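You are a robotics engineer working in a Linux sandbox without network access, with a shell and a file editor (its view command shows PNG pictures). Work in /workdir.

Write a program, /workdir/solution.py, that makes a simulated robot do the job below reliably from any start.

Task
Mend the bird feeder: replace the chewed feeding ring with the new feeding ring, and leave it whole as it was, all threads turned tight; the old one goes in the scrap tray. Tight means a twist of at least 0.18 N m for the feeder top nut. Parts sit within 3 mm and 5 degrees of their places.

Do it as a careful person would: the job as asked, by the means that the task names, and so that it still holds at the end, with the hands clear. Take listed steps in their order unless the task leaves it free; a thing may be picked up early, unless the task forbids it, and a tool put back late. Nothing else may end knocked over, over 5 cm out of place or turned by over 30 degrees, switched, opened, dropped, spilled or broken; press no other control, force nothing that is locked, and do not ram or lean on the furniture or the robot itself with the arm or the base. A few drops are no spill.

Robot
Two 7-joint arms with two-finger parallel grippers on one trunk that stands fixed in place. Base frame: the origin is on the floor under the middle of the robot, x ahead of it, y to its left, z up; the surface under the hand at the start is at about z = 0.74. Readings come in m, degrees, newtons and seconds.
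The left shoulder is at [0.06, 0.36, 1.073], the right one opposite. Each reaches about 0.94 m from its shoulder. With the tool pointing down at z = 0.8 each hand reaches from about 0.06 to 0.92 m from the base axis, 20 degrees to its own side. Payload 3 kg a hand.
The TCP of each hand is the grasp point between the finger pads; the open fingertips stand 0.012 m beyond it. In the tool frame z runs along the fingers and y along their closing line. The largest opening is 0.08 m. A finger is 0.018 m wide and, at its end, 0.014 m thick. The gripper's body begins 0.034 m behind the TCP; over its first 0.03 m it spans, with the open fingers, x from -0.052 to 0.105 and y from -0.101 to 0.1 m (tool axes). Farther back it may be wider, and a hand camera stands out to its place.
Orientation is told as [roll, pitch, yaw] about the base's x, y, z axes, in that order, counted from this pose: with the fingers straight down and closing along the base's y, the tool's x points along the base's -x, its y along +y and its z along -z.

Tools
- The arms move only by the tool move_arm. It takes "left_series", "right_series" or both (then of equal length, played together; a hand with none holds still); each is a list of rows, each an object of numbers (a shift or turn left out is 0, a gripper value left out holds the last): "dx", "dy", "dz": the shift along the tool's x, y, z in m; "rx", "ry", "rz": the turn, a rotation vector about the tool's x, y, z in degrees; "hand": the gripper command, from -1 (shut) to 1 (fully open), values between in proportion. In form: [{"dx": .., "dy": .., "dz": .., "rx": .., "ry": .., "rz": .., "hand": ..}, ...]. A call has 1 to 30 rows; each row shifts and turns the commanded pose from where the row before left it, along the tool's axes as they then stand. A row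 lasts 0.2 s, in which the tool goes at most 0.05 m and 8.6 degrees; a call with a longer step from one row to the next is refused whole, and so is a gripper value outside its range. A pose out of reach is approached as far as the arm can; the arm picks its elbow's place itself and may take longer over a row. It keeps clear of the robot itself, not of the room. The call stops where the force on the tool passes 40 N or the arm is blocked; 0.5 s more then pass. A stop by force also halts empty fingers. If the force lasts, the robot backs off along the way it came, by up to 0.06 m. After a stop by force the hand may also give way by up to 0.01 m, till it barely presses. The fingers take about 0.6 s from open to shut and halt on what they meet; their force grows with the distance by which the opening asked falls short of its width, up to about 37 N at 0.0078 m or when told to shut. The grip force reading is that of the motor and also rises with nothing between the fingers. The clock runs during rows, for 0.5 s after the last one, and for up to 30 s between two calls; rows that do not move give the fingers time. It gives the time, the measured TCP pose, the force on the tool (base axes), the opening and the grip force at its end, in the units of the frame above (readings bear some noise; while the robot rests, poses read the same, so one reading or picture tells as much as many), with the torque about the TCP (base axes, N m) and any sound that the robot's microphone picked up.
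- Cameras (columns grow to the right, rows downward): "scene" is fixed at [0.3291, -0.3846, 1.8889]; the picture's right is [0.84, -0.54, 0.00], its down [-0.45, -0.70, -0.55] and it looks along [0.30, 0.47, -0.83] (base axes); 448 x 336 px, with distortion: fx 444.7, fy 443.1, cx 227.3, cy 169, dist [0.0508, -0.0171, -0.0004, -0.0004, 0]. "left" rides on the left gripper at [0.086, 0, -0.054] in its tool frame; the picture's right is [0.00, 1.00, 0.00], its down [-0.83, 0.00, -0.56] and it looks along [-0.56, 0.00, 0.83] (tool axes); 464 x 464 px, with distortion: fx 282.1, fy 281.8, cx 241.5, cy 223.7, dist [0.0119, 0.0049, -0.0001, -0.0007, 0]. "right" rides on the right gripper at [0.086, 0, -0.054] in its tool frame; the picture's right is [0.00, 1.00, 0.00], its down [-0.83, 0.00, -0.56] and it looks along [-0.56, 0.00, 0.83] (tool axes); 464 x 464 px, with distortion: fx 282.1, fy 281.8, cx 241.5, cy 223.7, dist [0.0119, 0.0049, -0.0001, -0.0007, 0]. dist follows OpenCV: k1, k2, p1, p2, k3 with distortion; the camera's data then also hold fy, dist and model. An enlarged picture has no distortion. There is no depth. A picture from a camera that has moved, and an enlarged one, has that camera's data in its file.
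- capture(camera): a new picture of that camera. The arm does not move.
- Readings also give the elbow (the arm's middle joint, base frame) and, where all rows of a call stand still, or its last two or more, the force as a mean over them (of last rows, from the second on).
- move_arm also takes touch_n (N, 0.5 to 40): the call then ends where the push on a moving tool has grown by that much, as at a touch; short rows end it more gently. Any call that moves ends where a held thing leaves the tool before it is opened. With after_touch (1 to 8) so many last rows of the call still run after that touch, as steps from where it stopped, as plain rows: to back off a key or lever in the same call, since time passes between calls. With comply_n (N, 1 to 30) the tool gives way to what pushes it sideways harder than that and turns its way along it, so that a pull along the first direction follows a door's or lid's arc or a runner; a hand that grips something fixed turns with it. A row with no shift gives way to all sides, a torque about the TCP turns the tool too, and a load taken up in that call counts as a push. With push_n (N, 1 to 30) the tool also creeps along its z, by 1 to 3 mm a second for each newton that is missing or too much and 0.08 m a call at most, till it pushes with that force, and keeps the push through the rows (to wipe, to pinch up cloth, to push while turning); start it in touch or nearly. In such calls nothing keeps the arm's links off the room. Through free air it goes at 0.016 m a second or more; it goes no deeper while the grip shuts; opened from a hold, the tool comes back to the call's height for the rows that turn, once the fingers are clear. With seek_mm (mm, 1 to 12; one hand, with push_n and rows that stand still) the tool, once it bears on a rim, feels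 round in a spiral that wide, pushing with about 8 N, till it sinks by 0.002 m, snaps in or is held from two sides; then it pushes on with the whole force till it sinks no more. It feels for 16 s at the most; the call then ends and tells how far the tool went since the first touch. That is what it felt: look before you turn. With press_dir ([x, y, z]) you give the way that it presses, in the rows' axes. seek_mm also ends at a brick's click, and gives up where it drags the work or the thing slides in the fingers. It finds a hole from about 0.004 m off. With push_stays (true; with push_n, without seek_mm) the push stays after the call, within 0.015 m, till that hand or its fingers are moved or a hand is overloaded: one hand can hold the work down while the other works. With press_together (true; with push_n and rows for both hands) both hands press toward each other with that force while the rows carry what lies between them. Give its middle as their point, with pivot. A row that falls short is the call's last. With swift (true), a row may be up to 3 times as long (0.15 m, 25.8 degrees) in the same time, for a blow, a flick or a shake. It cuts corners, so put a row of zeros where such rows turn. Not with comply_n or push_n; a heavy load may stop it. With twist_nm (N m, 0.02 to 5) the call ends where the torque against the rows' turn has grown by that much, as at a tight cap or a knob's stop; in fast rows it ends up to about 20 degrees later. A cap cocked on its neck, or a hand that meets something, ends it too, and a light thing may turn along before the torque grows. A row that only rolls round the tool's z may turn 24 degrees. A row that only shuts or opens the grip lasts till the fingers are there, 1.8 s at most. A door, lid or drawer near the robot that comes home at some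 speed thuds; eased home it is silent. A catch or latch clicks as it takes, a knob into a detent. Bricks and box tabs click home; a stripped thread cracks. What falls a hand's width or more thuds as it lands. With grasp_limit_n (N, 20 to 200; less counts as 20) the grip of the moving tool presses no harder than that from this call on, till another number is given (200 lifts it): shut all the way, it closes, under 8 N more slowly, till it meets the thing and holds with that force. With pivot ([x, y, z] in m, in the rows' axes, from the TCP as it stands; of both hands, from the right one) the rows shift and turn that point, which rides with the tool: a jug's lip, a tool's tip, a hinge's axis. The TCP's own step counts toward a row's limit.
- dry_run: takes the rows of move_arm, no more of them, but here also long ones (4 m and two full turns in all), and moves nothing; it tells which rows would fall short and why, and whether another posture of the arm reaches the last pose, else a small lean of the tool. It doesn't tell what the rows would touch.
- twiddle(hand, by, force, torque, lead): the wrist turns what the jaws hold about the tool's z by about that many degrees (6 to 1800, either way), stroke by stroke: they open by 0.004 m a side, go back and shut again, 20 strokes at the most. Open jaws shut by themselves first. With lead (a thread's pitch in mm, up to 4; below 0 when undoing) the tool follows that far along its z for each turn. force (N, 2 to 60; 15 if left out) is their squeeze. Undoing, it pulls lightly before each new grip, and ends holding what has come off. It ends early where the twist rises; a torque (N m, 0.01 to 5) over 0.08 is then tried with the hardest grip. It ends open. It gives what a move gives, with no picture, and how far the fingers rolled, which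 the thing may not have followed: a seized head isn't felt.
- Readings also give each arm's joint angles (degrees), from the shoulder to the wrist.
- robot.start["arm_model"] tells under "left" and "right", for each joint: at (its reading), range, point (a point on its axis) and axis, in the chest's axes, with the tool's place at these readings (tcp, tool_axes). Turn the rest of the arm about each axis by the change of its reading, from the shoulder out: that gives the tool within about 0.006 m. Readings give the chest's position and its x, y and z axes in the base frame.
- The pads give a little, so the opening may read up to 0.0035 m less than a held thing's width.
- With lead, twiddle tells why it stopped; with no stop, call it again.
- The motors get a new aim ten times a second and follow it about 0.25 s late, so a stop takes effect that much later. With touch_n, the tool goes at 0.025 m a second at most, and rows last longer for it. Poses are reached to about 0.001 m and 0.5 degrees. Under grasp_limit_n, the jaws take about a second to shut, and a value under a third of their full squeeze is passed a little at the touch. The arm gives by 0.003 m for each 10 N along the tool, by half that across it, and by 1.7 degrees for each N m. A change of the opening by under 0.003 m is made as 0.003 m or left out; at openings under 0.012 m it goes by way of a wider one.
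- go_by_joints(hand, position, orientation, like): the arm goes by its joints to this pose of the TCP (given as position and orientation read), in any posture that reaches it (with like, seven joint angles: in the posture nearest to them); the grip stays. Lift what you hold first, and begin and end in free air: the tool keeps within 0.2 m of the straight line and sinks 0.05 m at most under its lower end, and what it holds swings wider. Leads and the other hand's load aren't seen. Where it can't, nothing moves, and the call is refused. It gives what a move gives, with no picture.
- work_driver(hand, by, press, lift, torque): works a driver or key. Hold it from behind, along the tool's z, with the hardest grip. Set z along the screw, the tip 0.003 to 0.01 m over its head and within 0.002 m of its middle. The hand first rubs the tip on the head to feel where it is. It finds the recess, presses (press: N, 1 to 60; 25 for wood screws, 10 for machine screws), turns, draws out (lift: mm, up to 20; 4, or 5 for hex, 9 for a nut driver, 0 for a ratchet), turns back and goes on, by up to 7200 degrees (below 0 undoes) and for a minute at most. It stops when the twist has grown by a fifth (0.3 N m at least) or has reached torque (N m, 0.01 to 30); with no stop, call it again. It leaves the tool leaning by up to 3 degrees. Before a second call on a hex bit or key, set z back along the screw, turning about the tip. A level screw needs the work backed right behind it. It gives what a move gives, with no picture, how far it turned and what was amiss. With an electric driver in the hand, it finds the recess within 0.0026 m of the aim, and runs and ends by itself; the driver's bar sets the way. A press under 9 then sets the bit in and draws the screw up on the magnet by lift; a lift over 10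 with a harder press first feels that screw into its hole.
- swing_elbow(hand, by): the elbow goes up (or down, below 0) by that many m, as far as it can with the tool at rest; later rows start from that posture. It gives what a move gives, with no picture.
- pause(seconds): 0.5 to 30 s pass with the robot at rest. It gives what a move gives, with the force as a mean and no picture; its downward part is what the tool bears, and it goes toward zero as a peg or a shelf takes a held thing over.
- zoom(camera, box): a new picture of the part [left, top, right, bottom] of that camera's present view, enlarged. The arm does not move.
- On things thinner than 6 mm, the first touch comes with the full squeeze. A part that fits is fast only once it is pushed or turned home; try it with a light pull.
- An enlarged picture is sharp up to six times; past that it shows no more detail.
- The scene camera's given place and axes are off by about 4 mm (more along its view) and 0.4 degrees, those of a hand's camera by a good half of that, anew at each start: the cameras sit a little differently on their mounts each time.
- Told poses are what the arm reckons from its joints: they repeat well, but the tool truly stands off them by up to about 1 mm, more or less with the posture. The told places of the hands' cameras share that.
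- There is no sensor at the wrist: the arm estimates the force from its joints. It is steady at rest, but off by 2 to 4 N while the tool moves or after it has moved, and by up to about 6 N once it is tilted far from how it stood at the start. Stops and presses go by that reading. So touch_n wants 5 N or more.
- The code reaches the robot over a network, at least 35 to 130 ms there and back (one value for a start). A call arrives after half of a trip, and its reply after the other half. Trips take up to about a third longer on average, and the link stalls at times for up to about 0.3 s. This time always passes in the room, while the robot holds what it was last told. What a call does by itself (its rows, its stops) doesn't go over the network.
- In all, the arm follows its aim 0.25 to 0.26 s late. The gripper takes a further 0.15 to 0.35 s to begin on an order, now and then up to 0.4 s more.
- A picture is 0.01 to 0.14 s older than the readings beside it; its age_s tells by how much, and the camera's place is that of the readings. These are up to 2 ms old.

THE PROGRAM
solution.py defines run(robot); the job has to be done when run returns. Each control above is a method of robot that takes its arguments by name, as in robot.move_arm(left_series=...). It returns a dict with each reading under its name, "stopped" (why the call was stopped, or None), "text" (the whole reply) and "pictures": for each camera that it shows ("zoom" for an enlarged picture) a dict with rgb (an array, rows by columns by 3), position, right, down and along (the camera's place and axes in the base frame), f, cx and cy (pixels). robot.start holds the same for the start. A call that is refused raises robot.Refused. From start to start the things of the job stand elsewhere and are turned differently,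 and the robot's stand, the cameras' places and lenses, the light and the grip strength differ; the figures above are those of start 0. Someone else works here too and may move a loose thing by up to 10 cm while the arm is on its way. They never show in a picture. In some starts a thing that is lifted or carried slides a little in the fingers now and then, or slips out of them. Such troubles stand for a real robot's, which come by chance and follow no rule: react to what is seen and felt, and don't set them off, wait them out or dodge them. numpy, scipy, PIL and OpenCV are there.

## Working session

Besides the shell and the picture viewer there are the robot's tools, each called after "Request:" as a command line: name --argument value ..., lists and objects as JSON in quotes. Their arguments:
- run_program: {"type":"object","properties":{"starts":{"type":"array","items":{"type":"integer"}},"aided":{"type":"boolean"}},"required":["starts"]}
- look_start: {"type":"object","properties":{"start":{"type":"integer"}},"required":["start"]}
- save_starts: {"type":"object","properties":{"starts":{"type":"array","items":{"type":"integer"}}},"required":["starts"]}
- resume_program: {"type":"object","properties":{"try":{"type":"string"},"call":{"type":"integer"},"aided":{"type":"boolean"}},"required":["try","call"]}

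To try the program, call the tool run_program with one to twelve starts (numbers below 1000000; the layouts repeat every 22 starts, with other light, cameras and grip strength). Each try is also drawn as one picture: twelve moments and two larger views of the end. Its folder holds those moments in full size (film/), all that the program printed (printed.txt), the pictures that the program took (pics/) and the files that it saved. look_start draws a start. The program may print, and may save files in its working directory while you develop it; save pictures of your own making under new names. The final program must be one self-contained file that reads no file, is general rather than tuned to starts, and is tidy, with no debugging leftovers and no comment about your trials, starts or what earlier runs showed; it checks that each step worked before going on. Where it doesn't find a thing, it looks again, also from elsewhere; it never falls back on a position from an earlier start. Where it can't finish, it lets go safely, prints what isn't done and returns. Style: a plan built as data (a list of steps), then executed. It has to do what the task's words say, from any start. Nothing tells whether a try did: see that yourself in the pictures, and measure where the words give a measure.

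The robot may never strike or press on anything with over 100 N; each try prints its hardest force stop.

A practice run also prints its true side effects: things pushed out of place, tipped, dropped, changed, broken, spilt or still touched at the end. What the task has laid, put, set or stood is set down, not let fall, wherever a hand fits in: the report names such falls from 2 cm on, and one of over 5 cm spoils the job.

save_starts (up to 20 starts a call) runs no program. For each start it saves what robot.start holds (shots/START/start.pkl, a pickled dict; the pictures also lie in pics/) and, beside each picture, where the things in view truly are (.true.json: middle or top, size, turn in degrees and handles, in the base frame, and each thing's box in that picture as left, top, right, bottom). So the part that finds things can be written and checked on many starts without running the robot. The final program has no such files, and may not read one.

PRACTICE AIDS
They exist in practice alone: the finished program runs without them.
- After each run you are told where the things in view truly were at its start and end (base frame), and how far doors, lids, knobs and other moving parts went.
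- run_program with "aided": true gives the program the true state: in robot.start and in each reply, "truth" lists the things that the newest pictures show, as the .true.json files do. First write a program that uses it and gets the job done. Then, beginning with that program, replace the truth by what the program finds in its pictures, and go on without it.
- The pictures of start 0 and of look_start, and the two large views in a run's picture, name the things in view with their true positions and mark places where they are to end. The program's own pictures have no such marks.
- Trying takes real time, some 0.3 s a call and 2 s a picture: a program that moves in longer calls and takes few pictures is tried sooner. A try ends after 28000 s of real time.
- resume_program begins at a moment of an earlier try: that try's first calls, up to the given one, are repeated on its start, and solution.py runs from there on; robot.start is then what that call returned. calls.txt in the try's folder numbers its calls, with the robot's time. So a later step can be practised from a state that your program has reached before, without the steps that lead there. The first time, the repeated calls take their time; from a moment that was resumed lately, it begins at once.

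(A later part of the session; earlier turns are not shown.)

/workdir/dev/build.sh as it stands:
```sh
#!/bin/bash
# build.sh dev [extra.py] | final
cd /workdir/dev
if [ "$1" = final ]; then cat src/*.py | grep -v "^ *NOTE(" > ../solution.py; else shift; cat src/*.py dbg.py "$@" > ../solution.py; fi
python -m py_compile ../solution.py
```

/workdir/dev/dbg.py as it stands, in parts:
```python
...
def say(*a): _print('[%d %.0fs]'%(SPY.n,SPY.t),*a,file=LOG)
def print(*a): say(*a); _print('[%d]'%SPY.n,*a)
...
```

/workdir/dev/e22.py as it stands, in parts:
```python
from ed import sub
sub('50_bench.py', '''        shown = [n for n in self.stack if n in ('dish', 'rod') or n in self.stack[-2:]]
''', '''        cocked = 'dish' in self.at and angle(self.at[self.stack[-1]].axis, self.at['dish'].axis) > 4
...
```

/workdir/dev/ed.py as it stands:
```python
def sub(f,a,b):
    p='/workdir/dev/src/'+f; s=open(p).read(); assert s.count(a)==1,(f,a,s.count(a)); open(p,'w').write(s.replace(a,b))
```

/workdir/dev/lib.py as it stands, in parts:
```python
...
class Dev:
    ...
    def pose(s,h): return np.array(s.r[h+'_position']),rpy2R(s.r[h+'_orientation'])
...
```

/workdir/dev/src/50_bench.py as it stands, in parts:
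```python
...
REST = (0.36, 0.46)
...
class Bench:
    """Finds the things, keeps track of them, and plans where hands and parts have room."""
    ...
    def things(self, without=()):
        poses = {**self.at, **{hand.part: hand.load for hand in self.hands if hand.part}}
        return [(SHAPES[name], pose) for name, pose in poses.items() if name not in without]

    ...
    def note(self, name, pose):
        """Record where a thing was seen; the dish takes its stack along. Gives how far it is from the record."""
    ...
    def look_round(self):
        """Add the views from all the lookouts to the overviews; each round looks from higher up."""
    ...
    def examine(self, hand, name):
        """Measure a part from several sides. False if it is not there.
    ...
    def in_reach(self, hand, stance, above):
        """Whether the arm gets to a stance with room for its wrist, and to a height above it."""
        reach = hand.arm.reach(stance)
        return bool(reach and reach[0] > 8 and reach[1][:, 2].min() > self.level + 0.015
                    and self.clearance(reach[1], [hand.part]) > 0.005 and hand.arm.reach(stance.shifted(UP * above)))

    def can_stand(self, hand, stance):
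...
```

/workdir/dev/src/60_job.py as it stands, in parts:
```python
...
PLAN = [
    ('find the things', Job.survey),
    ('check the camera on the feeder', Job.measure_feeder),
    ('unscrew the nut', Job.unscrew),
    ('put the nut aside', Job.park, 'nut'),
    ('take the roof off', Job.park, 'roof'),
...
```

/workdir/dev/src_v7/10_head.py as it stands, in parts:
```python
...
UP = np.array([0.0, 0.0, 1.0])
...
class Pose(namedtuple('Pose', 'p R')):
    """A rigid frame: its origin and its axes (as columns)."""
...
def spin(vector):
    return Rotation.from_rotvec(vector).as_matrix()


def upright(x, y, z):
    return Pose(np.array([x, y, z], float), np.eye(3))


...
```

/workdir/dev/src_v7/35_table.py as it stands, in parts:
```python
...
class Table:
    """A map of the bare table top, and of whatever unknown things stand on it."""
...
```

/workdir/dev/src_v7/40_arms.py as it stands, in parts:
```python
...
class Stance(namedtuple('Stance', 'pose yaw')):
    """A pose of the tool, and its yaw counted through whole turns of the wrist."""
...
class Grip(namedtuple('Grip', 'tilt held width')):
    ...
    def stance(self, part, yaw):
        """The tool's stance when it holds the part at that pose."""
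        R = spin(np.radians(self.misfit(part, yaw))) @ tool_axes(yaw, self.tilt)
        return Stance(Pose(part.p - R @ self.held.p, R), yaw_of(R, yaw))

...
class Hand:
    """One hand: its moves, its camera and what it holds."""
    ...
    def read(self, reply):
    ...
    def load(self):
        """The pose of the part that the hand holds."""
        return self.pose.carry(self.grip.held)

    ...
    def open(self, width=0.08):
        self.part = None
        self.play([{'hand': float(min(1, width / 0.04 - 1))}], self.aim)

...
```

View /workdir/runs/067_start190/film.png

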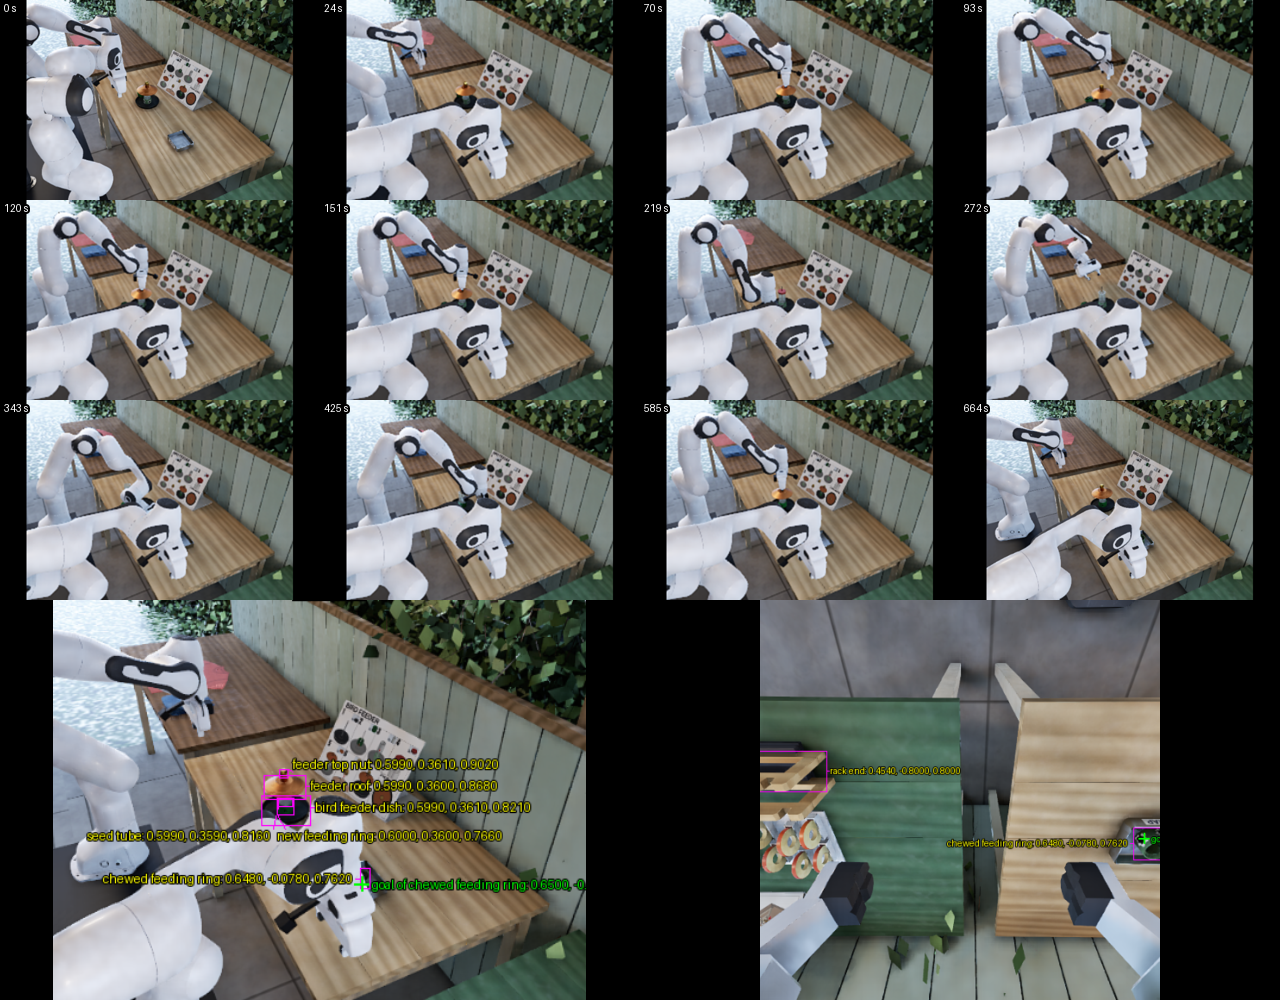

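Request:
run_program --starts '[184,189,190,183,181]' --aided true

```text
start 184: the program ran to its end; ended at 635 s after 358 calls; force stops 0; side effects: none; picture: runs/068_start184/film.png
truly, at the start (base frame, m): bird feeder dish middle [0.682, 0.072, 0.821], turned -121.0 degrees; new feeding ring middle [0.73, 0.269, 0.758], turned -106.0 degrees; seed tube middle [0.682, 0.072, 0.816], turned -121.0 degrees; feeder roof middle [0.682, 0.072, 0.868], turned -121.0 degrees; feeder top nut middle [0.682, 0.072, 0.902], turned -121.0 degrees; chewed feeding ring middle [0.682, 0.072, 0.766], turned -121.0 degrees; feeder scrap top [0.7, -0.18, 0.744], turned -90.0 degrees; scrap tray middle [0.7, -0.18, 0.755], turned -90.0 degrees
truly, at the end (base frame, m): bird feeder dish middle [0.688, 0.065, 0.821], turned -121.0 degrees; new feeding ring middle [0.687, 0.065, 0.766], turned -121.0 degrees; seed tube middle [0.688, 0.064, 0.816], turned -122.0 degrees; feeder roof middle [0.688, 0.064, 0.868], turned -123.0 degrees; feeder top nut middle [0.688, 0.065, 0.902], turned -45.0 degrees; chewed feeding ring middle [0.7, -0.177, 0.762], turned -121.0 degrees; feeder scrap top [0.7, -0.18, 0.744], turned -90.0 degrees
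[358] The feeder is mended and the chewed ring is in the scrap tray.

start 189: the simulator could not run this start; take another

start 190: the simulator could not run this start; take another

start 183: the simulator could not run this start; take another

start 181: the simulator could not run this start; take another
```

```bash
free -m; df -h /workdir /tmp | cat; du -sh /workdir/runs; ps aux --sort=-%mem | head -5 | cut -c1-200; cd /workdir/runs; ls -d 068*; grep -n "STEP\|Trouble\|spot\|joints left\|way" 068_start184/log.txt | cut -c1-200 | sed -n 1,70p
```

```text
               total        used        free      shared  buff/cache   available
Mem:            3984         368        3463          13         412        3615
Swap:              0           0           0
Filesystem      Size  Used Avail Use% Mounted on
/dev/vda        252G  8.8G   73G  11% /
/dev/vda        252G  8.8G   73G  11% /
7.2G	/workdir/runs
USER       PID %CPU %MEM    VSZ   RSS TTY      STAT START   TIME COMMAND
root         1  0.3  0.3  68576 16040 ?        S<Ll Dec30   7:29 /process_api --firecracker-init --addr 0.0.0.0:2024 --max-ws-buffer-size 32768 --block-local-connections --log-vsock-port 5002 --contro
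agent    19324  0.0  0.1   7112  4224 ?        R    15:10   0:00 ps aux --sort=-%mem
agent      432  0.0  0.0   6392  3832 ?        Ss   Dec30   0:01 bash /dev/fd/3
068_start181
068_start183
068_start184
068_start189
068_start190
1:[0 0s] STEP find the things cpu 0
5:[22 25s]   joints left [ -7. -45. -16. 112. -12.  59. -12.] [ 18.   6.  11. 157.   5.  67.  25.]
7:[22 25s] STEP check the camera on the feeder cpu 15
9:[30 54s]   joints left [ 28.  16. -32.  90.   2.  45. -76.] [ 51.  34.  -3. 118.  80.  62.  88.]
10:[30 54s] STEP unscrew the nut cpu 17
24:[82 157s]   joints left [   1.   31.  -33.   92.  -22.   52. -206.] [ 52.  39.  28.  94.  24.  59. 112.]
25:[82 157s] STEP put the nut aside cpu 19
26:[82 157s]  spot nut [0.62   0.21   0.7419]
32:[90 171s]   joints left [ 26.  29. -13. 119.  13.  24. -27.] [ 28.  37. -10. 121.  16.  30. -24.]
33:[90 171s] STEP take the roof off cpu 20
34:[90 171s]  way roof left tilt 0 yaw 0 lean 0 lands 0
40:[100 185s]  spot roof [0.5    0.07   0.7419]
46:[108 196s]   joints left [ 38.  20. -17.  92.   9.  22.  18.] [ 47.  37. -10. 132.  13.  59.  27.]
47:[108 196s] STEP take the collar off cpu 22
48:[108 196s]  way collar left tilt 0 yaw 0 lean 0 lands 0
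54:[118 210s]  spot collar [ 0.62   -0.07    0.7419]
60:[126 222s]   joints left [ 37.  31. -16.  86.  -0.  42. -38.] [38. 52.  1. 94. 12. 60. 20.]
61:[126 222s] STEP get the new ring ready cpu 24
62:[126 222s] STEP take the tube off cpu 24
63:[126 222s]  way tube left tilt 65 yaw 110 lean 0 lands 0
69:[137 243s]  spot tube [0.54   0.21   0.7419]
75:[145 255s]   joints left [ 12.  16. -15. 108.  79.  48.  18.] [ 22.  39.  -5. 143. 108.  65.  57.]
76:[145 255s] STEP take the chewed ring off cpu 26
77:[145 255s]  way old ring left tilt 65 yaw 100 lean 0 lands 0
84:[155 272s]  spot old ring [ 0.52   -0.19    0.7419]
90:[163 285s]   joints left [18. 25. -8. 99. 88. 38. 25.] [ 42.  49.   5. 111. 128.  61.  51.]
91:[163 285s] STEP put the new ring on cpu 28
92:[163 285s]  way new ring left tilt 65 yaw 110 lean 0 lands 0
119:[198 339s]   joints left [  5.  25. -14.  98.  88.  58.  35.] [ 20.  51.  -4. 111. 100.  69.  51.]
120:[198 339s] STEP put the tube on cpu 32
121:[198 339s]  way tube left tilt 65 yaw 110 lean 0 lands 0
136:[218 372s]   joints left [  9.  17. -12. 108.  97.  47.  18.] [ 20.  39.  -2. 142. 107.  64.  52.]
137:[218 372s] STEP put the collar on cpu 34
138:[218 372s]  way collar left tilt 0 yaw -75 lean 0 lands 0
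151:[242 411s]   joints left [ 29.  32. -13.  66.  -3.  42. -36.] [36. 53.  4. 93.  9. 68. 21.]
152:[242 411s] STEP put the roof on cpu 35
153:[242 411s]  way roof left tilt 0 yaw 0 lean 0 lands 0
166:[262 442s]   joints left [ 30.  19. -13.  65.   6.  22.  18.] [ 42.  46.  -7. 132.   9.  69.  30.]
167:[262 442s] STEP screw the nut on tight cpu 36
168:[262 442s]  way nut left tilt 0 yaw -30 lean 0 lands 0
219:[326 576s]   joints left [ -10.   29.  -26.   67.  -34.   25. -202.] [ 47.  48.  43. 120.  19.  66. 119.]
220:[326 576s] STEP put the chewed ring in the scrap tray cpu 39
221:[326 576s]  way old ring right tilt 0 yaw 0 lean 0 lands 0
233:[352 625s]   joints left [-35. -45.  15. 157.  12.  67. -29.] [-35. -45.  15. 157.  12.  67. -29.]
235:[352 625s] STEP check the feeder cpu 46
```

```bash
cd /workdir/dev; tail -32 ../runs/066_start189/calls.txt | tr '\n' ';'; echo; python mkres.py 068_start184 'take the chewed ring off' 'put the new ring on' 
cat > x7.py <<'E'

_restore0=restore
def restore(robot):
    now=robot.start; job=_restore0(robot); robot.n=249
    for h in job.hands:
        h.aim=Stance(h.pose,90 if h.name=='left' else 0); h.read(now); h.aim=h.stance; say(h.name,h.pose.p,h.stance.yaw,h.joints)
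    job.note('dish',upright(.682,.070,job.at['dish'].p[2]))
    for n,(x,y) in dict(tube=(.546,.218),collar=(.601,-.049),roof=(.517,.13),nut=(.62,.21)).items(): job.at[n]=upright(x,y,job.level)
    return job
_play=Hand.play
def play(self,rows,end,**o):
    call=self.robot.move_arm
    class R:
        def __getattr__(s,k): return getattr(rob,k)
        def move_arm(s,**kw):
            r=call(**kw); s.r=r; return r
    rob=self.robot; self.robot=spy=R()
    try: return _play(self,rows,end,**o)
    except OutOfReach:
        say('SHORT goal',end.pose.p,end.yaw,'at',self.pose.p,self.stance.yaw,self.joints,spy.r['text'][:1500]); raise
    finally: self.robot=rob
Hand.play=play
E
./build.sh dev res.py x7.py
```

```text
259 426.2 s move_arm;260 428.0 s move_arm;261 429.6 s move_arm;262 431.1 s move_arm;263 432.9 s move_arm;264 435.7 s move_arm;265 437.8 s move_arm;266 439.0 s move_arm;267 440.6 s move_arm;268 441.6 s move_arm;269 441.6 s zoom;270 444.6 s move_arm;271 444.7 s zoom;272 444.9 s capture;273 451.2 s move_arm;274 455.4 s move_arm;275 455.5 s zoom;276 456.3 s move_arm;277 456.3 s zoom;278 457.1 s move_arm;279 457.2 s zoom;280 459.1 s move_arm;281 459.2 s zoom;282 463.5 s move_arm;283 464.8 s move_arm;284 466.1 s move_arm;285 467.3 s move_arm;286 468.6 s move_arm;287 469.9 s move_arm;288 471.1 s move_arm;289 472.4 s move_arm;290 476.8 s move_arm;
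resume 068_start184 call 145 take the chewed ring off
```

Request:
resume_program --try "066_start184" --call 249 --aided true

```text
start 184: the program ran to its end; ended at 612 s after 54 calls; force stops 0; side effects: none; picture: runs/069_start184/film.png
truly, at the start (base frame, m): bird feeder dish middle [0.682, 0.072, 0.821], turned -121.0 degrees; new feeding ring middle [0.73, 0.269, 0.758], turned -106.0 degrees; seed tube middle [0.682, 0.072, 0.816], turned -121.0 degrees; feeder roof middle [0.682, 0.072, 0.868], turned -121.0 degrees; feeder top nut middle [0.682, 0.072, 0.902], turned -121.0 degrees; chewed feeding ring middle [0.682, 0.072, 0.766], turned -121.0 degrees; feeder scrap top [0.7, -0.18, 0.744], turned -90.0 degrees; scrap tray middle [0.7, -0.18, 0.755], turned -90.0 degrees
truly, at the end (base frame, m): bird feeder dish middle [0.682, 0.07, 0.821], turned -121.0 degrees; new feeding ring middle [0.683, 0.071, 0.766], turned -120.0 degrees; seed tube middle [0.546, 0.218, 0.783], turned -129.0 degrees; tube collar middle [0.601, -0.049, 0.749], turned -106.0 degrees; feeder roof middle [0.517, 0.13, 0.762], turned -119.0 degrees; feeder top nut middle [0.62, 0.21, 0.752], turned -51.0 degrees; chewed feeding ring middle [0.522, -0.149, 0.758], turned -130.0 degrees; feeder scrap top [0.7, -0.18, 0.744], turned -90.0 degrees; scrap tray middle [0.7, -0.18, 0.755], turned -90.0 degrees; bird feeder leaflet middle [0.974, 0.253, 0.873], turned -88.0 degrees
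[303] The feeder is mended and the chewed ring is in the scrap tray.
```

Request:
save_starts --starts '[189]'

```text
shots/189: start.pkl, pics/000_scene.true.json, pics/000_right.true.json, pics/000_left.true.json
```

```bash
cd /workdir/runs; cut -c1-420 069_start184/log.txt | head -50
```

```text
[249 0s] left [0.5301 0.2768 0.9055] 109.72947729034331 [ 93.  -48.1 -99.2 151.6  11.3  11.5  84.9]
[249 0s] right [ 0.3599 -0.4603  1.0716] 0.0 [ 28.6 -56.8 -40.3 155.  -33.7  77.   12.2]
[249 0s] STEP take the chewed ring off cpu 1
[249 0s]  way old ring left tilt 65 yaw 100 lean 0 lands 0
[251 518s]  seen dish [0.682  0.0696 0.7417] lean 0.1 0.84/0.90 err [-0.1 -0.3  1.3] tilt 0 yaw -121.0
[253 520s]  seen old ring [0.6814 0.0696 0.7482] lean 0.2 0.87/0.84 err [-0.6 -0.4  0.2] tilt 0 yaw -121.0
[253 520s] ports old ring [np.int64(60)]
[255 525s]   mv l [0.6803 0.073  0.7842] yaw 100 d [-0.5  0.7 -0.2] F [-1.3 -1.5 -0.9] T [ 0.31 -0.13  0.06] w 0.0796 {'touch_n': 9} 
[257 528s]   mv l [0.6807 0.0739 0.7958] yaw 100 d [-0.1  1.6 -0.6] F [-1.7 -3.  -2.1] T [ 0.29 -0.18  0.11] w 0.0558 {'touch_n': 12} 
[259 532s]  held old ring off [-0.3  0.2  0.1] tilt 0.3 0.75/1.00 err [-0.8 -0.5 -0.2] tilt 0 yaw -121.0
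[259 532s]  spot old ring [ 0.52   -0.15    0.7419]
[261 536s]  held old ring off [ 0.6 -0.   0.1] tilt 0.5 0.80/1.00 err [-0.9 -0.7  0.5] tilt 0 yaw -130.0
[262 538s]   mv l [ 0.5204 -0.1464  0.7853] yaw 90 d [ 1.4 -0.7 -0.1] F [ 0.2 -3.  -0.6] T [ 0.49 -0.13 -0.01] w 0.0558 {'touch_n': 8} 
[263 541s]   mv l [ 0.5201 -0.1469  0.776 ] yaw 90 d [ 1.1 -1.2  7.1] F [-0.9 -2.6 -0.3] T [ 0.43 -0.23  0.08] w 0.0558 {'touch_n': 6} stopped in row 9 (left hand): TOUCH; the commanded pose now lies on the row's line, as far along as the tool got
[263 541s]  lowered old ring -1.8
[267 545s]  seen old ring [ 0.5204 -0.1497  0.7404] lean 0.5 0.71/0.82 err [-1.5 -0.5  0.4] tilt 0 yaw -130.0
[267 545s]   joints left [ 128.  -88. -117.  107.    9.   -5.   73.] [ 162.  -63. -105.  120.   14.   19.   87.]
[267 545s] STEP put the new ring on cpu 3
[267 545s]  way new ring left tilt 65 yaw 110 lean 0 lands 0
[270 555s]  seen new ring [0.7292 0.2679 0.7395] lean 0.2 0.85/0.68 err [-0.9 -1.1 -0.5] tilt 0 yaw -106.0
[272 559s]   mv l [0.7281 0.2714 0.7758] yaw 110 d [-0.6  1.2  1. ] F [-0.2 -0.6  0.9] T [ 0.45 -0.08  0.1 ] w 0.0799 {'touch_n': 9} 
[274 562s]   mv l [0.7282 0.2715 0.7879] yaw 110 d [-0.5  1.3  1.1] F [-1.1 -2.5 -2.8] T [ 0.26 -0.27  0.26] w 0.0554 {'touch_n': 12} 
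[275 562s]  held new ring off [0.4 0.3 0.4] tilt 0.8 0.84/0.62 err [-1.  -0.8  0.3] tilt 0 yaw -106.0
[277 566s]  held new ring off [ 0.2 -0.4  0.1] tilt 0.7 0.79/0.97 err [-0.5 -0.2  0.2] tilt 1 yaw -116.0
[278 566s]  seen tip [0.6817 0.0697 0.9009] lean 0.0 0.67/1.00 err [-0.3 -0.3  1.3] tilt 0 yaw -121.0
[280 574s]   mv l [0.6794 0.0742 0.8141] yaw 100 d [-2.1  2.1  1.1] F [-1.7 -1.5 -0.9] T [ 0.41 -0.21  0.18] w 0.0554 {'touch_n': 9} 
[281 576s]   mv l [0.6799 0.0739 0.8049] yaw 100 d [-1.6  1.8  1.8] F [-0.5 -3.5  0.2] T [ 0.67 -0.12  0.15] w 0.0554 {'touch_n': 9} 
[284 579s]   mv l [0.6811 0.0734 0.7936] yaw 100 d [-0.5  0.1  0.3] F [-0.7 -0.9  0.2] T [ 0.43 -0.12  0.04] w 0.0554 {'touch_n': 9} 
[285 582s]   mv l [0.6817 0.0736 0.7839] yaw 100 d [0.1 0.3 8. ] F [-0.4 -1.6 -0.8] T [ 0.28 -0.27  0.03] w 0.0554 {'touch_n': 7} stopped in row 8 (left hand): TOUCH; the commanded pose now lies on the row's line, as far along as the tool got
[285 582s]  lowered new ring -1.3
[289 586s]  seen new ring [0.6819 0.0696 0.7481] lean 0.3 0.86/0.96 err [-1.1 -1.3  0.1] tilt 0 yaw -116.0
[289 586s] ports new ring [np.int64(64)]
[289 586s]  seated new ring [ 0.2 -0.  -1.6] 0.0
[289 586s] turn ring [np.int64(80), np.int64(90), np.int64(100), np.int64(110)] -4
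[290 592s]   mv l [0.3593 0.4622 1.0699] yaw -0 d [-0.7  2.2 -2. ] F [ 1.1 -0.8  1.2] T [ 0.28  0.05 -0.06] w 0.0799  
[292 597s]  seen dish [0.6824 0.0696 0.7421] lean 0.2 0.83/0.97 err [ 0.1 -0.4  1.7] tilt 0 yaw -121.0
[294 599s]  seen new ring [0.6819 0.0701 0.7481] lean 0.2 0.83/0.94 err [-1.1 -0.9  0.1] tilt 0 yaw -116.0
[294 599s] ports new ring [np.int64(64), np.int64(64)]
[296 603s]   mv l [0.6819 0.0733 0.7845] yaw 100 d [1.2 0.3 0.4] F [-1.2 -1.1  0. ] T [ 0.42 -0.2   0.13] w 0.0799 {'touch_n': 9} 
[298 606s]   mv l [0.6824 0.0729 0.7867] yaw 96 d [ 0.5 -0.2  0.2] F [-3.6 -3.3 -0.4] T [ 0.47 -0.2   0.07] w 0.0554 {'touch_n': 12} 
[299 608s]   mv l [0.6822 0.0728 0.7847] yaw 96 d [ 0.3 -0.4  9.4] F [-1.5 -1.4  0.5] T [ 0.48 -0.18  0.07] w 0.0554 {'touch_n': 7} stopped in row 4 (left hand): TOUCH; the commanded pose now lies on the row's line, as far along as the tool got
[299 608s]  lowered new ring 0.2
[303 612s]  seen new ring [0.6824 0.0698 0.7481] lean 0.3 0.81/0.91 err [-0.7 -1.2  0.1] tilt 0 yaw -120.0
[303 612s] ports new ring [np.int64(64), np.int64(64), np.int64(60)]
[303 612s] turn ring [np.int64(80), np.int64(90), np.int64(100), np.int64(110)] 0
[303 612s]  seated new ring [-0.1  0.2 -2. ] 0.0
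[303 612s] The feeder is mended and the chewed ring is in the scrap tray.
```

```bash
cd /workdir/dev; cat >> x7.py <<'E'
_parking=Bench.parking; FORCED=[]
def parking(self,hand,near,takers,avoid=()):
    p=_parking(self,hand,near,takers,avoid)
    if not FORCED: FORCED.append(1); return upright(.52,-.19,p.p[2])
    return p
Bench.parking=parking
PLAN[:]=PLAN[:1]
E
./build.sh dev res.py x7.py
python - <<'E'
import pickle,zlib,base64,numpy as np
st=pickle.load(open('/workdir/shots/189/start.pkl','rb')); st.pop('truth',None)
for p in st['pictures'].values(): p['rgb']=np.zeros_like(p['rgb'])
blob=base64.b85encode(zlib.compress(pickle.dumps(st))).decode()
open('x8.py','w').write(f'''
import zlib,base64
S=dict(start=pickle.loads(zlib.decompress(base64.b85decode({blob!r}))))
_Job=Job
def restore(robot):
    now=robot.start; robot.start=S['start']; job=_Job(robot); robot.n=269
    for h in job.hands: h.read(now); h.aim=h.stance; say(h.name,h.pose.p,h.stance.yaw,h.joints)
    job.look_round()
    job.stack=['dish','rod','new ring','tube','collar']; job.note('dish',upright(.534,.207,.74))
    for n,(x,y) in {{'roof':(.383,.354),'nut':(.541,.051),'old ring':(.661,.049)}}.items(): job.at[n]=upright(x,y,.74)
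    job.at['tray']=Pose(np.array([.6,-.23,.74]),spin(UP*np.pi/2))
    job.table,job.overviews=Table(.74,job.overviews,job.things()),[]
    job.examine(job.hands[0],'collar')
    return job
PLAN[:]=[p for p in PLAN if p[0]=='put the roof on']
class _Maker:
    def __call__(s,robot): return restore(robot)
    def __getattr__(s,k): return getattr(_Job,k)
Job=_Maker()
''')
E
```

```text
(no output)
```

Request:
resume_program --try "066_start184" --call 249 --aided true

```text
start 184: the program ran to its end; ended at 556 s after 20 calls; force stops 0; side effects: none; picture: runs/071_start184/film.png
truly, at the start (base frame, m): bird feeder dish middle [0.682, 0.072, 0.821], turned -121.0 degrees; new feeding ring middle [0.73, 0.269, 0.758], turned -106.0 degrees; seed tube middle [0.682, 0.072, 0.816], turned -121.0 degrees; feeder roof middle [0.682, 0.072, 0.868], turned -121.0 degrees; feeder top nut middle [0.682, 0.072, 0.902], turned -121.0 degrees; chewed feeding ring middle [0.682, 0.072, 0.766], turned -121.0 degrees; feeder scrap top [0.7, -0.18, 0.744], turned -90.0 degrees; scrap tray middle [0.7, -0.18, 0.755], turned -90.0 degrees
truly, at the end (base frame, m): bird feeder dish middle [0.682, 0.07, 0.821], turned -121.0 degrees; new feeding ring middle [0.73, 0.269, 0.758], turned -106.0 degrees; seed tube middle [0.546, 0.218, 0.783], turned -129.0 degrees; tube collar middle [0.601, -0.049, 0.749], turned -106.0 degrees; feeder roof middle [0.517, 0.13, 0.762], turned -119.0 degrees; feeder top nut middle [0.62, 0.21, 0.752], turned -51.0 degrees; chewed feeding ring middle [0.5, -0.049, 0.758], turned -100.0 degrees; feeder scrap top [0.7, -0.18, 0.744], turned -90.0 degrees; scrap tray middle [0.7, -0.18, 0.755], turned -90.0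 degrees
[269] The feeder is mended and the chewed ring is in the scrap tray.
```

```bash
cd /workdir/dev; cut -c1-700 ../runs/070_start184/log.txt | tail -n +10 | head -30; ./build.sh dev x8.py
```

```text
cut: ../runs/070_start184/log.txt: No such file or directory
```

Request:
resume_program --try "066_start189" --call 281 --aided true

```text
start 189: the program ran to its end; ended at 461 s after 2 calls; force stops 0; side effects: none; picture: runs/072_start189/film.png
truly, at the start (base frame, m): bird feeder dish middle [0.533, 0.207, 0.821], turned -175.0 degrees; new feeding ring middle [0.671, 0.237, 0.758], turned -116.0 degrees; seed tube middle [0.533, 0.207, 0.816], turned -175.0 degrees; feeder roof middle [0.533, 0.207, 0.868], turned -175.0 degrees; feeder top nut middle [0.533, 0.207, 0.902], turned -175.0 degrees; chewed feeding ring middle [0.533, 0.207, 0.766], turned -175.0 degrees; feeder scrap top [0.6, -0.23, 0.744], turned -90.0 degrees; scrap tray middle [0.6, -0.23, 0.755], turned -90.0 degrees
truly, at the end (base frame, m): bird feeder dish middle [0.534, 0.207, 0.821], turned -175.0 degrees; new feeding ring middle [0.535, 0.206, 0.766], turned -79.0 degrees; feeder roof middle [0.383, 0.354, 0.762], turned -177.0 degrees; feeder top nut middle [0.541, 0.051, 0.752], turned 23.0 degrees; chewed feeding ring middle [0.661, 0.049, 0.758], turned 165.0 degrees
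[271] Traceback (most recent call last):
  File "solution.py", line 2067, in run
    try: _run(SPY)
         ~~~~^^^^^
  File "solution.py", line 1978, in run
    job = Job(robot)
  File "solution.py", line 2087, in __call__
    def __call__(s,robot): return restore(robot)
                                  ~~~~~~~^^^^^^^
  File "solution.py", line 2078, in restore
    job.look_round()
    ~~~~~~~~~~~~~~^^
  File "solution.py", line 1062, in look_round
    hand.go(hand.stance.shifted(UP * max(0, self.level + 0.3 - hand.pose.p[2])))
    ~~~~~~~^^^^^^^^^^^^^^^^^^^^^^^^^^^^^^^^^^^^^^^^^^^^^^^^^^^^^^^^^^^^^^^^^^^^^
  File "solution.py", line 798, in go
    if self.play(rows, part[-1], **options):
       ~~~~~~~~~^^^^^^^^^^^^^^^^^^^^^^^^^^^
  File "solution.py", line 776, in play
    raise OutOfReach(f'the {self.name} arm does not reach')
<run_path>.OutOfReach: the right arm does not reach
```

```bash
cd /workdir/dev; cut -c1-260 ../runs/071_start189/log.txt | head -70
```

```text
cut: ../runs/071_start189/log.txt: No such file or directory
```

```bash
cd /workdir/dev; cut -c1-900 ../runs/071_start184/log.txt | tail -n +10 | head -30; echo; cut -c1-300 ../runs/072_start189/log.txt | head -8
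```

```text
[259 533s]  held old ring off [ 0.2  0.3 -0.4] tilt 0.3 0.72/0.97 err [-0.9 -1.2  0.9] tilt 0 yaw -121.0
[259 533s]  spot old ring [ 0.52   -0.19    0.7419]
[260 537s]   mv l [ 0.5347 -0.1583  0.968 ] yaw 108 d [ 15.6  28.5 159.5] F [-0.4 -0.6 -0.5] T [ 0.48 -0.11 -0.01] w 0.0558  
[260 537s] SHORT goal [ 0.5191 -0.1868  0.8085] 110.0 at [ 0.5347 -0.1583  0.968 ] 108.45315594804913 [163.7 -73.8 -96.4 117.   41.2 -28.2  69.3] clock: 536.8
left_position: [0.5347, -0.1583, 0.968]
left_orientation: [-0.5, 65.0, 108.0]
left_contact_force: [-0.4, -0.6, -0.5]
left_wrist_torque: [0.48, -0.11, -0.01]
left_gripper_width: 0.0558
left_grip_force: 34.4
left_joint angles: [163.7, -73.8, -96.4, 117.0, 41.2, -28.2, 69.3]
left_elbow: [0.377, 0.3669, 1.1521]
left hand out of reach, approached as far as the arm can: row 10 (row 10: joint 1 at its end (1 is at the shoulder); short by 0.033 m and 1.0 degrees)
right_position: [0.36, -0.4599, 1.0716]
right_orientation: [0.0, 0.1, 0.0]
right_contact_force: [-1.8, -3.4, 0.5]
right_wrist_torque: [0.34, -0.27, 0.22]
right_gripper_width: 0.0799
right_grip_force: 0.1
right_joint angles: [28.5, -56.7, -40.2, 155.0, -33.6, 76.9, 12.2]
right_elbow: [-0.116, -0.5161, 1.299]
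left joints allow a turn about the tool's z of: [280.0, -60.0]
chest position: [-0.0, 0.0001, 1.0731]
chest axes: [[1.0, 0.0, 0.0], [0.0, 1.0, 0.0], [0.0, 0.0, 1.0]]
[261 542s]  spot old ring [ 0.5    -0.05    0.7419]
[263 548s]  held old ring off [0.2 0.1 0.3] tilt 0.2 0.76/0.93 err [-0.  -0.7  1.2] tilt 0 yaw -100.0
[264 550s]   mv l [ 0.4982 -0.0473  0.7869] yaw 120 d [-1.3  0.1  0.5] F [-1.5 -1.7 -0.9] T [ 0.33 -0.31  0.33] w 0.0558 {'touch_n': 8} 
[265 552s]   mv l [ 0.4985 -0.0475  0.778 ] yaw 120 d [-1.  -0.1  9.2] F [-0.9 -1.3  0.2] T [ 0.38 -0.2   0.2 ] w 0.0558 {'touch_n': 6} stopped in row 7 (left hand): TOUCH; the commanded pose now lies on the row's line, as far along as the tool got
[265 552s]  lowered old ring -0.3
[269 556s]  seen old ring [ 0.5001 -0.0503  0.7414] lean 0.5 0.78/0.87 err [-0.1 -1.2  1.4] tilt 0 yaw -100.0

[269 0s] left [0.3606 0.4597 1.0714] -0.1003490654959478 [ -5.1 -43.8 -12.  156.9  -9.2  66.8 -10.3]
[269 0s] right [0.3753 0.3097 0.9062] 73.69947640308521 [ 74.9  45.8 -14.2  75.7  11.8  60.3 -14.7]
[271 461s]   mv r [0.3752 0.3097 0.9062] yaw 74 d [  -0.1    0.  -133.8] F [-0.6  0.5  0.7] T [-0.1   0.03 -0.04] w 0.08  
[271 461s] Traceback (most recent call last):
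  File "solution.py", line 2067, in run
    try: _run(SPY)
         ~~~~^^^^^
  File "solution.py", line 1978, in run
```

```bash
cd /workdir/dev; python - <<'E'
from ed import sub
sub('50_bench.py', """        \"\"\"Whether the arm gets to a stance with room for its wrist, and to a height above it.\"\"\"
        reach = hand.arm.reach(stance)
""", """        \"\"\"Whether the arm gets to a stance with room for its wrist, and to a height above it.\"\"\"
        if np.linalg.norm(stance.pose.p[:2] - [REST[0], -REST[1] * hand.side]) < 0.25:   # the other hand waits there
            return False
        reach = hand.arm.reach(stance)
""")
E
sed -i 's/robot.n=269/robot.n=272/' x8.py; ./build.sh dev x8.py
```

```text
(no output)
```

Request:
resume_program --try "066_start189" --call 272 --aided true

```text
start 189: the program ran to its end; ended at 671 s after 174 calls; force stops 0; side effects: none; picture: runs/073_start189/film.png
truly, at the start (base frame, m): bird feeder dish middle [0.533, 0.207, 0.821], turned -175.0 degrees; new feeding ring middle [0.671, 0.237, 0.758], turned -116.0 degrees; seed tube middle [0.533, 0.207, 0.816], turned -175.0 degrees; feeder roof middle [0.533, 0.207, 0.868], turned -175.0 degrees; feeder top nut middle [0.533, 0.207, 0.902], turned -175.0 degrees; chewed feeding ring middle [0.533, 0.207, 0.766], turned -175.0 degrees; feeder scrap top [0.6, -0.23, 0.744], turned -90.0 degrees; scrap tray middle [0.6, -0.23, 0.755], turned -90.0 degrees
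truly, at the end (base frame, m): bird feeder dish middle [0.534, 0.207, 0.821], turned -175.0 degrees; new feeding ring middle [0.535, 0.206, 0.766], turned -79.0 degrees; seed tube middle [0.534, 0.207, 0.816], turned -176.0 degrees; tube collar middle [0.534, 0.207, 0.859], turned -175.0 degrees; feeder roof middle [0.441, 0.389, 0.762], turned -135.0 degrees; feeder top nut middle [0.541, 0.051, 0.752], turned 23.0 degrees; chewed feeding ring middle [0.661, 0.049, 0.758], turned 165.0 degrees; feeder scrap top [0.6, -0.23, 0.744], turned -90.0 degrees
[325] Trouble: the left arm does not reach.
[341] Trouble: the left arm does not reach.
[357] Trouble: the left arm does not reach.
[373] Trouble: the left arm does not reach.
[389] Trouble: the left arm does not reach.
[405] Trouble: the left arm does not reach.
[421] Trouble: the left arm does not reach.
[437] Trouble: the left arm does not reach.
[446] Not done: put the roof on.
```

```bash
cd /workdir/runs; d=$(ls -d 07*_start189 | tail -1); echo $d; grep -v "  mv" $d/log.txt | cut -c1-240 | head -60
```

```text
073_start189
[272 0s] left [0.4601 0.4115 0.8395] -0.09982546698620354 [  3.3   5.  -10.1 155.6   2.4  19.4  -9.2]
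[272 0s] right [ 0.3603 -0.461   1.0694] 0.0 [ 12.6 -48.4 -28.  156.5 -21.9  69.8   1. ]
[301 482s] exam collar left cam [ 0.4 -0.4  2.1] [0.5328 0.2082 0.8508] axis [0.0014 0.0045 1.    ] lean 0.3 [('0', 0.9, 0.9)] err [-1.2  1.3  0.8] tilt 0 yaw -175.0
[301 482s]   joints left [ -4. -46. -42. 112. -15.  41. -81.] [ 44.   7.   6. 157.  68.  68.  93.]
[301 482s]   joints right [ 13. -52. -34. 112. -28.  59.  -6.] [ 43.   7. -14. 156.   2.  73.  34.]
[301 482s] STEP put the roof on cpu 3
[301 482s]  way roof left tilt -25 yaw -60 lean 0 lands 0
[304 494s]  seen roof [0.3827 0.3532 0.7408] lean 0.4 0.86/0.93 err [-0.3 -0.6  0.8] tilt 0 yaw -177.0
[309 502s]  held roof off [-0.7 -0.2  0.2] tilt 0.4 0.68/0.66 err [-0.1 -0.2  0.5] tilt 0 yaw -177.0
[309 502s]  spot roof [0.44 0.39 0.74]
[311 504s]  held roof off [-0.4 -0.1  0.2] tilt 0.5 0.71/0.75 err [-0.7  0.4  0.8] tilt 0 yaw -132.0
[313 508s]  lowered roof 0.3
[317 513s]  seen roof [0.4402 0.3898 0.7404] lean 0.3 0.86/0.96 err [-0.9  0.8  0.4] tilt 0 yaw -132.0
[317 513s]  way roof left tilt 0 yaw 0 lean 0 lands 0
[319 515s]  seen roof [0.4401 0.3901 0.7408] lean 0.1 0.89/1.00 err [-0.9  1.1  0.8] tilt 0 yaw -132.0
[324 522s]  held roof off [ 0.2 -0.  -0.2] tilt 0.5 0.87/1.00 err [-1.  1.  1.] tilt 0 yaw -135.0
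[325 524s] Trouble: the left arm does not reach.
[325 524s]  spot roof [0.44 0.39 0.74]
[327 525s]  held roof off [ 0.2 -0.  -0.1] tilt 0.1 0.89/0.99 err [-0.2  0.6 -0. ] tilt 1 yaw -135.0
[329 529s]  lowered roof -0.1
[333 534s]  seen roof [0.4405 0.3902 0.7404] lean 0.2 0.89/1.00 err [-0.5  0.2  0.4] tilt 0 yaw -135.0
[333 534s]  way roof left tilt 0 yaw 0 lean 0 lands 0
[335 535s]  seen roof [0.4405 0.3903 0.7402] lean 0.1 0.89/1.00 err [-0.6  0.3  0.2] tilt 0 yaw -135.0
[340 542s]  held roof off [ 0.  -0.1 -0.3] tilt 0.4 0.87/1.00 err [-1.2  0.6  0.7] tilt 0 yaw -135.0
[341 544s] Trouble: the left arm does not reach.
[341 544s]  spot roof [0.44 0.39 0.74]
[343 546s]  held roof off [-0.1  0.2 -0.1] tilt 0.1 0.87/0.97 err [-0.9  1.1  0.7] tilt 0 yaw -135.0
[345 550s]  lowered roof -0.2
[349 554s]  seen roof [0.4408 0.3898 0.7402] lean 0.1 0.88/1.00 err [-0.3  0.9  0.2] tilt 0 yaw -135.0
[349 554s]  way roof left tilt 0 yaw 0 lean 0 lands 0
[351 555s]  seen roof [0.4408 0.3898 0.7403] lean 0.1 0.90/1.00 err [-0.2  0.9  0.3] tilt 0 yaw -135.0
[356 562s]  held roof off [0.2 0.3 0.3] tilt 0.3 0.85/0.95 err [-0.5  0.5  0.6] tilt 0 yaw -135.0
[357 564s] Trouble: the left arm does not reach.
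[357 564s]  spot roof [0.44 0.39 0.74]
[359 565s]  held roof off [-0.2 -0.5  0.4] tilt 0.1 0.87/1.00 err [-0.6  0.3  0.8] tilt 0 yaw -135.0
[361 569s]  lowered roof 0.6
[365 574s]  seen roof [0.4408 0.39   0.7404] lean 0.1 0.89/1.00 err [-0.2  1.   0.4] tilt 0 yaw -135.0
[365 574s]  way roof left tilt 0 yaw 0 lean 0 lands 0
[367 575s]  seen roof [0.4414 0.3891 0.7407] lean 0.2 0.87/1.00 err [0.3 0.2 0.7] tilt 0 yaw -135.0
[372 581s]  held roof off [-0.2  0.   0.3] tilt 0.5 0.85/1.00 err [-0.9  0.5  0.7] tilt 0 yaw -135.0
[373 583s] Trouble: the left arm does not reach.
[373 583s]  spot roof [0.44 0.39 0.74]
[375 584s]  held roof off [ 0.  -0.5  0. ] tilt 0.1 0.86/1.00 err [-0.4  0.5  0.5] tilt 0 yaw -135.0
[377 588s]  lowered roof -0.1
[381 593s]  seen roof [0.4404 0.39   0.7404] lean 0.2 0.88/1.00 err [-0.6  0.1  0.4] tilt 0 yaw -135.0
[381 593s]  way roof left tilt 0 yaw 0 lean 0 lands 0
[383 594s]  seen roof [0.4407 0.3903 0.7404] lean 0.1 0.88/1.00 err [-0.4  0.3  0.4] tilt 0 yaw -135.0
[388 601s]  held roof off [-0.5  0.1  0.3] tilt 0.2 0.85/1.00 err [-0.8  0.2  0.8] tilt 0 yaw -135.0
[389 602s] Trouble: the left arm does not reach.
[389 602s]  spot roof [0.44 0.39 0.74]
[391 604s]  held roof off [ 0.1 -0.1 -0.2] tilt 0.2 0.88/1.00 err [-0.7  0.2  0.3] tilt 0 yaw -135.0
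[393 608s]  lowered roof -0.3
[397 612s]  seen roof [0.4403 0.3901 0.7404] lean 0.2 0.88/1.00 err [-0.7  0.1  0.4] tilt 0 yaw -135.0
[397 612s]  way roof left tilt 0 yaw 0 lean 0 lands 0
[399 614s]  seen roof [0.4403 0.39   0.7404] lean 0.2 0.88/1.00 err [-0.7  0.1  0.4] tilt 0 yaw -135.0
[404 620s]  held roof off [-0.2  0.1  0. ] tilt 0.4 0.86/1.00 err [-1.2  0.6  0.9] tilt 0 yaw -135.0
[405 622s] Trouble: the left arm does not reach.
[405 622s]  spot roof [0.44 0.39 0.74]
[407 623s]  held roof off [-0.1 -0.2  0.2] tilt 0.0 0.87/1.00 err [-0.5  0.3  0.8] tilt 0 yaw -135.0
[409 627s]  lowered roof -0.0
```

```bash
cd /workdir/runs; grep -n "^\[32[3-6] \|^\[34[01] \|joints" 073_start189/log.txt | cut -c1-260; cd ../dev; grep -n "def travel" -A18 src/50_bench.py; grep -n "def rest" -A20 src/50_bench.py | head -24
```

```text
4:[301 482s]   joints left [ -4. -46. -42. 112. -15.  41. -81.] [ 44.   7.   6. 157.  68.  68.  93.]
5:[301 482s]   joints right [ 13. -52. -34. 112. -28.  59.  -6.] [ 43.   7. -14. 156.   2.  73.  34.]
21:[323 522s]   mv l [0.44   0.39   0.7917] yaw 0 d [0.2 0.3 0.2] F [ 0.8  0.7 -1.7] T [-0.04 -0.1  -0.04] w 0.0238 {'touch_n': 12} 
22:[324 522s]  held roof off [ 0.2 -0.  -0.2] tilt 0.5 0.87/1.00 err [-1.  1.  1.] tilt 0 yaw -135.0
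23:[325 524s]   mv l [0.4392 0.3899 0.85  ] yaw -0 d [-173.6  182.1 -113. ] F [-0.8  0.  -1.6] T [ 0.02 -0.18 -0.05] w 0.0238  
24:[325 524s] Trouble: the left arm does not reach.
25:[325 524s]  spot roof [0.44 0.39 0.74]
35:[340 542s]  held roof off [ 0.  -0.1 -0.3] tilt 0.4 0.87/1.00 err [-1.2  0.6  0.7] tilt 0 yaw -135.0
36:[341 544s]   mv l [0.4395 0.3905 0.8493] yaw 0 d [-173.4  182.8 -113.9] F [-1.   0.5 -1.5] T [ 0.03 -0.29  0.12] w 0.0238  
37:[341 544s] Trouble: the left arm does not reach.
38:[341 544s]  spot roof [0.44 0.39 0.74]
339:    def travel(self, hand, goal):
340-        """Go to a stance, over the known things on the way and round the unknown ones."""
341-        points = hand.points()
342-        for detour in (0, 0.04, 0.08, 0.12):
343-            route = [hand.aim, *[hand.aim.toward(goal, 0.5).shifted([-detour, 0, 0])] * (detour > 0), goal]
344-            poses = [a.toward(b, k / 14).pose for a, b in zip(route, route[1:]) for k in range(15)]
345-            room = [self.table.distance(pose.out(points)).min() if self.table else 1 for pose in poses]
346-            if min(room) > min(0.025, room[0], room[-1]) - 0.006:
347-                break
348-        way = np.vstack([pose.out(np.vstack([points, WRIST])) - UP * pose.p[2] for pose in poses])
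349-        height = max(min(hand.aim.pose.p[2], goal.pose.p[2]), self.level + 0.02 - way[:, 2].min())
350-        while height < self.level + 0.3 and self.gap(way + UP * height, [hand.part]) < 0.025:
351-            height += 0.01
352-        route = [s.shifted(UP * max(0, height - s.pose.p[2])) for s in route] + [goal]
353-        hand.go(*(b for a, b in zip([hand.aim, *route], route) if np.abs(hand.row(a, b)).max() > 1e-6),
354-                step=0.035 if hand.part else 0.045)
355-
356-    def yaws(self, hand, tilt):
357-        return np.arange(80, 150, 10) * hand.side if tilt > 45 else np.arange(-180, 100, 15)
321:    def rest(self, hand):
322-        yaw, tilt = (110 * hand.side, hand.grip.tilt) if hand.part and hand.grip.tilt > 45 else (0, 0)
323-        stance = plain(REST[0], REST[1] * hand.side, self.level + 0.33, yaw, tilt)
324-        try:
325-            if np.linalg.norm(hand.pose.p - stance.pose.p) > 0.03:
326-                self.travel(hand, stance)
327-        except OutOfReach:
328-            if not hand.wound or hand.pose.p[2] < self.level + 0.2:
329-                raise
330-        if hand.wound:
331-            hand.unwind(stance)
332-
333-    def clear_for(self, hand):
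334-        """Draw the other hand back, and this one too if its arm has to unwind."""
335-        for other in self.hands:
336-            if other is not hand or other.wound:
337-                self.rest(other)
338-
339-    def travel(self, hand, goal):
340-        """Go to a stance, over the known things on the way and round the unknown ones."""
341-        points = hand.points()
```

```bash
cd /workdir; sed -n '50,56p' runs/073_start189/calls.txt; wc -l runs/073_start189/calls.txt; python - <<'E'
import pickle
st=pickle.load(open('/workdir/shots/189/start.pkl','rb'))
print(st['arm_model']['left']['range'])
E
cat > solution.py <<'E'
import numpy as np
def run(robot):
    s=robot.start
    print({k:v for k,v in s.items() if k.startswith(('left_p','left_j','right_p','left_o'))})
    r=robot.move_arm(left_series=[{'dz':-0.03}]*6)
    print([l for l in r['text'].splitlines() if l.startswith('left') and not any(w in l for w in('force','torque','width'))])
    p=np.array(r['left_position'])
    for rad in (0.34,0.36,0.38,0.39,0.40,0.41,0.42):
        out=[]
        for z in (0.78,0.82,0.86,0.90,0.95,1.0,1.06):
            g=np.array([0.06+rad,0.37,z]); d=g-p
            t=robot.dry_run(left_series=[{'dx':-0.1},{'dx':0.1-d[0]-0.06,'dy':d[1],'dz':-d[2]},{'dx':0.06}])['text']
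            out.append('X' if 'short' in t else '.')
            if rad==0.34 and z==0.86: print(t[:600])
        print(rad,' '.join(out))
E
```

```text
50 95.6 s move_arm
51 99.0 s move_arm
52 100.0 s move_arm
53 101.5 s move_arm
54 104.9 s move_arm
55 106.1 s move_arm
56 109.4 s move_arm
446 runs/073_start189/calls.txt
[[-164.0, 164.0], [-99.0, 99.0], [-164.0, 164.0], [6.0, 174.0], [-164.0, 164.0], [-33.0, 179.0], [-209.0, 119.0]]
```

Request:
resume_program --try "073_start189" --call 324

```text
start 189: the program ran to its end; ended at 527 s after 50 calls; force stops 0; side effects: feeder roof is still touched; picture: runs/074_start189/film.png
truly, at the start (base frame, m): bird feeder dish middle [0.533, 0.207, 0.821], turned -175.0 degrees; new feeding ring middle [0.671, 0.237, 0.758], turned -116.0 degrees; seed tube middle [0.533, 0.207, 0.816], turned -175.0 degrees; feeder roof middle [0.533, 0.207, 0.868], turned -175.0 degrees; feeder top nut middle [0.533, 0.207, 0.902], turned -175.0 degrees; chewed feeding ring middle [0.533, 0.207, 0.766], turned -175.0 degrees; feeder scrap top [0.6, -0.23, 0.744], turned -90.0 degrees; scrap tray middle [0.6, -0.23, 0.755], turned -90.0 degrees
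truly, at the end (base frame, m): bird feeder dish middle [0.534, 0.207, 0.821], turned -175.0 degrees; new feeding ring middle [0.535, 0.206, 0.766], turned -79.0 degrees; seed tube middle [0.534, 0.207, 0.816], turned -176.0 degrees; tube collar middle [0.534, 0.207, 0.859], turned -175.0 degrees; feeder roof middle [0.44, 0.389, 0.833], turned -135.0 degrees; feeder top nut middle [0.541, 0.051, 0.752], turned 23.0 degrees; chewed feeding ring middle [0.661, 0.049, 0.758], turned 165.0 degrees; feeder scrap top [0.6, -0.23, 0.744], turned -90.0 degrees
{'left_position': [0.4399, 0.3899, 0.7915], 'left_orientation': [0.0, 0.2, 0.0], 'left_joint angles': [-25.9, 31.8, 28.6, 126.9, 148.0, -28.5, -152.3], 'right_position': [0.3596, -0.4602, 1.0696]}
['left_position: [0.4387, 0.3901, 0.8504]', 'left_orientation: [-0.2, -0.4, 0.0]', 'left_joint angles: [-23.5, 22.5, 23.2, 127.0, 164.2, -32.8, -168.6]', 'left_elbow: [0.248, 0.4059, 1.3361]', 'left hand out of reach, approached as far as the arm can: row 3 (row 3: joint 5, 6 at its end (1 is at the shoulder); short by 0.031 m and 0.0 degrees)', "left joints allow a turn about the tool's z of: [40.0, -280.0]"]
left hand would fall short: row 1, 2 (row 1: joint 5, 6 at its end (1 is at the shoulder); short by 0.091 m and 1.0 degrees; another posture of the arm reaches the last pose)
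0.34 X X X X X X X
0.36 X X X X X X X
0.38 X X X X X X X
0.39 X X X X X X X
0.4 X X X X X X X
0.41 X X X X X X X
0.42 X X X X X X X
```

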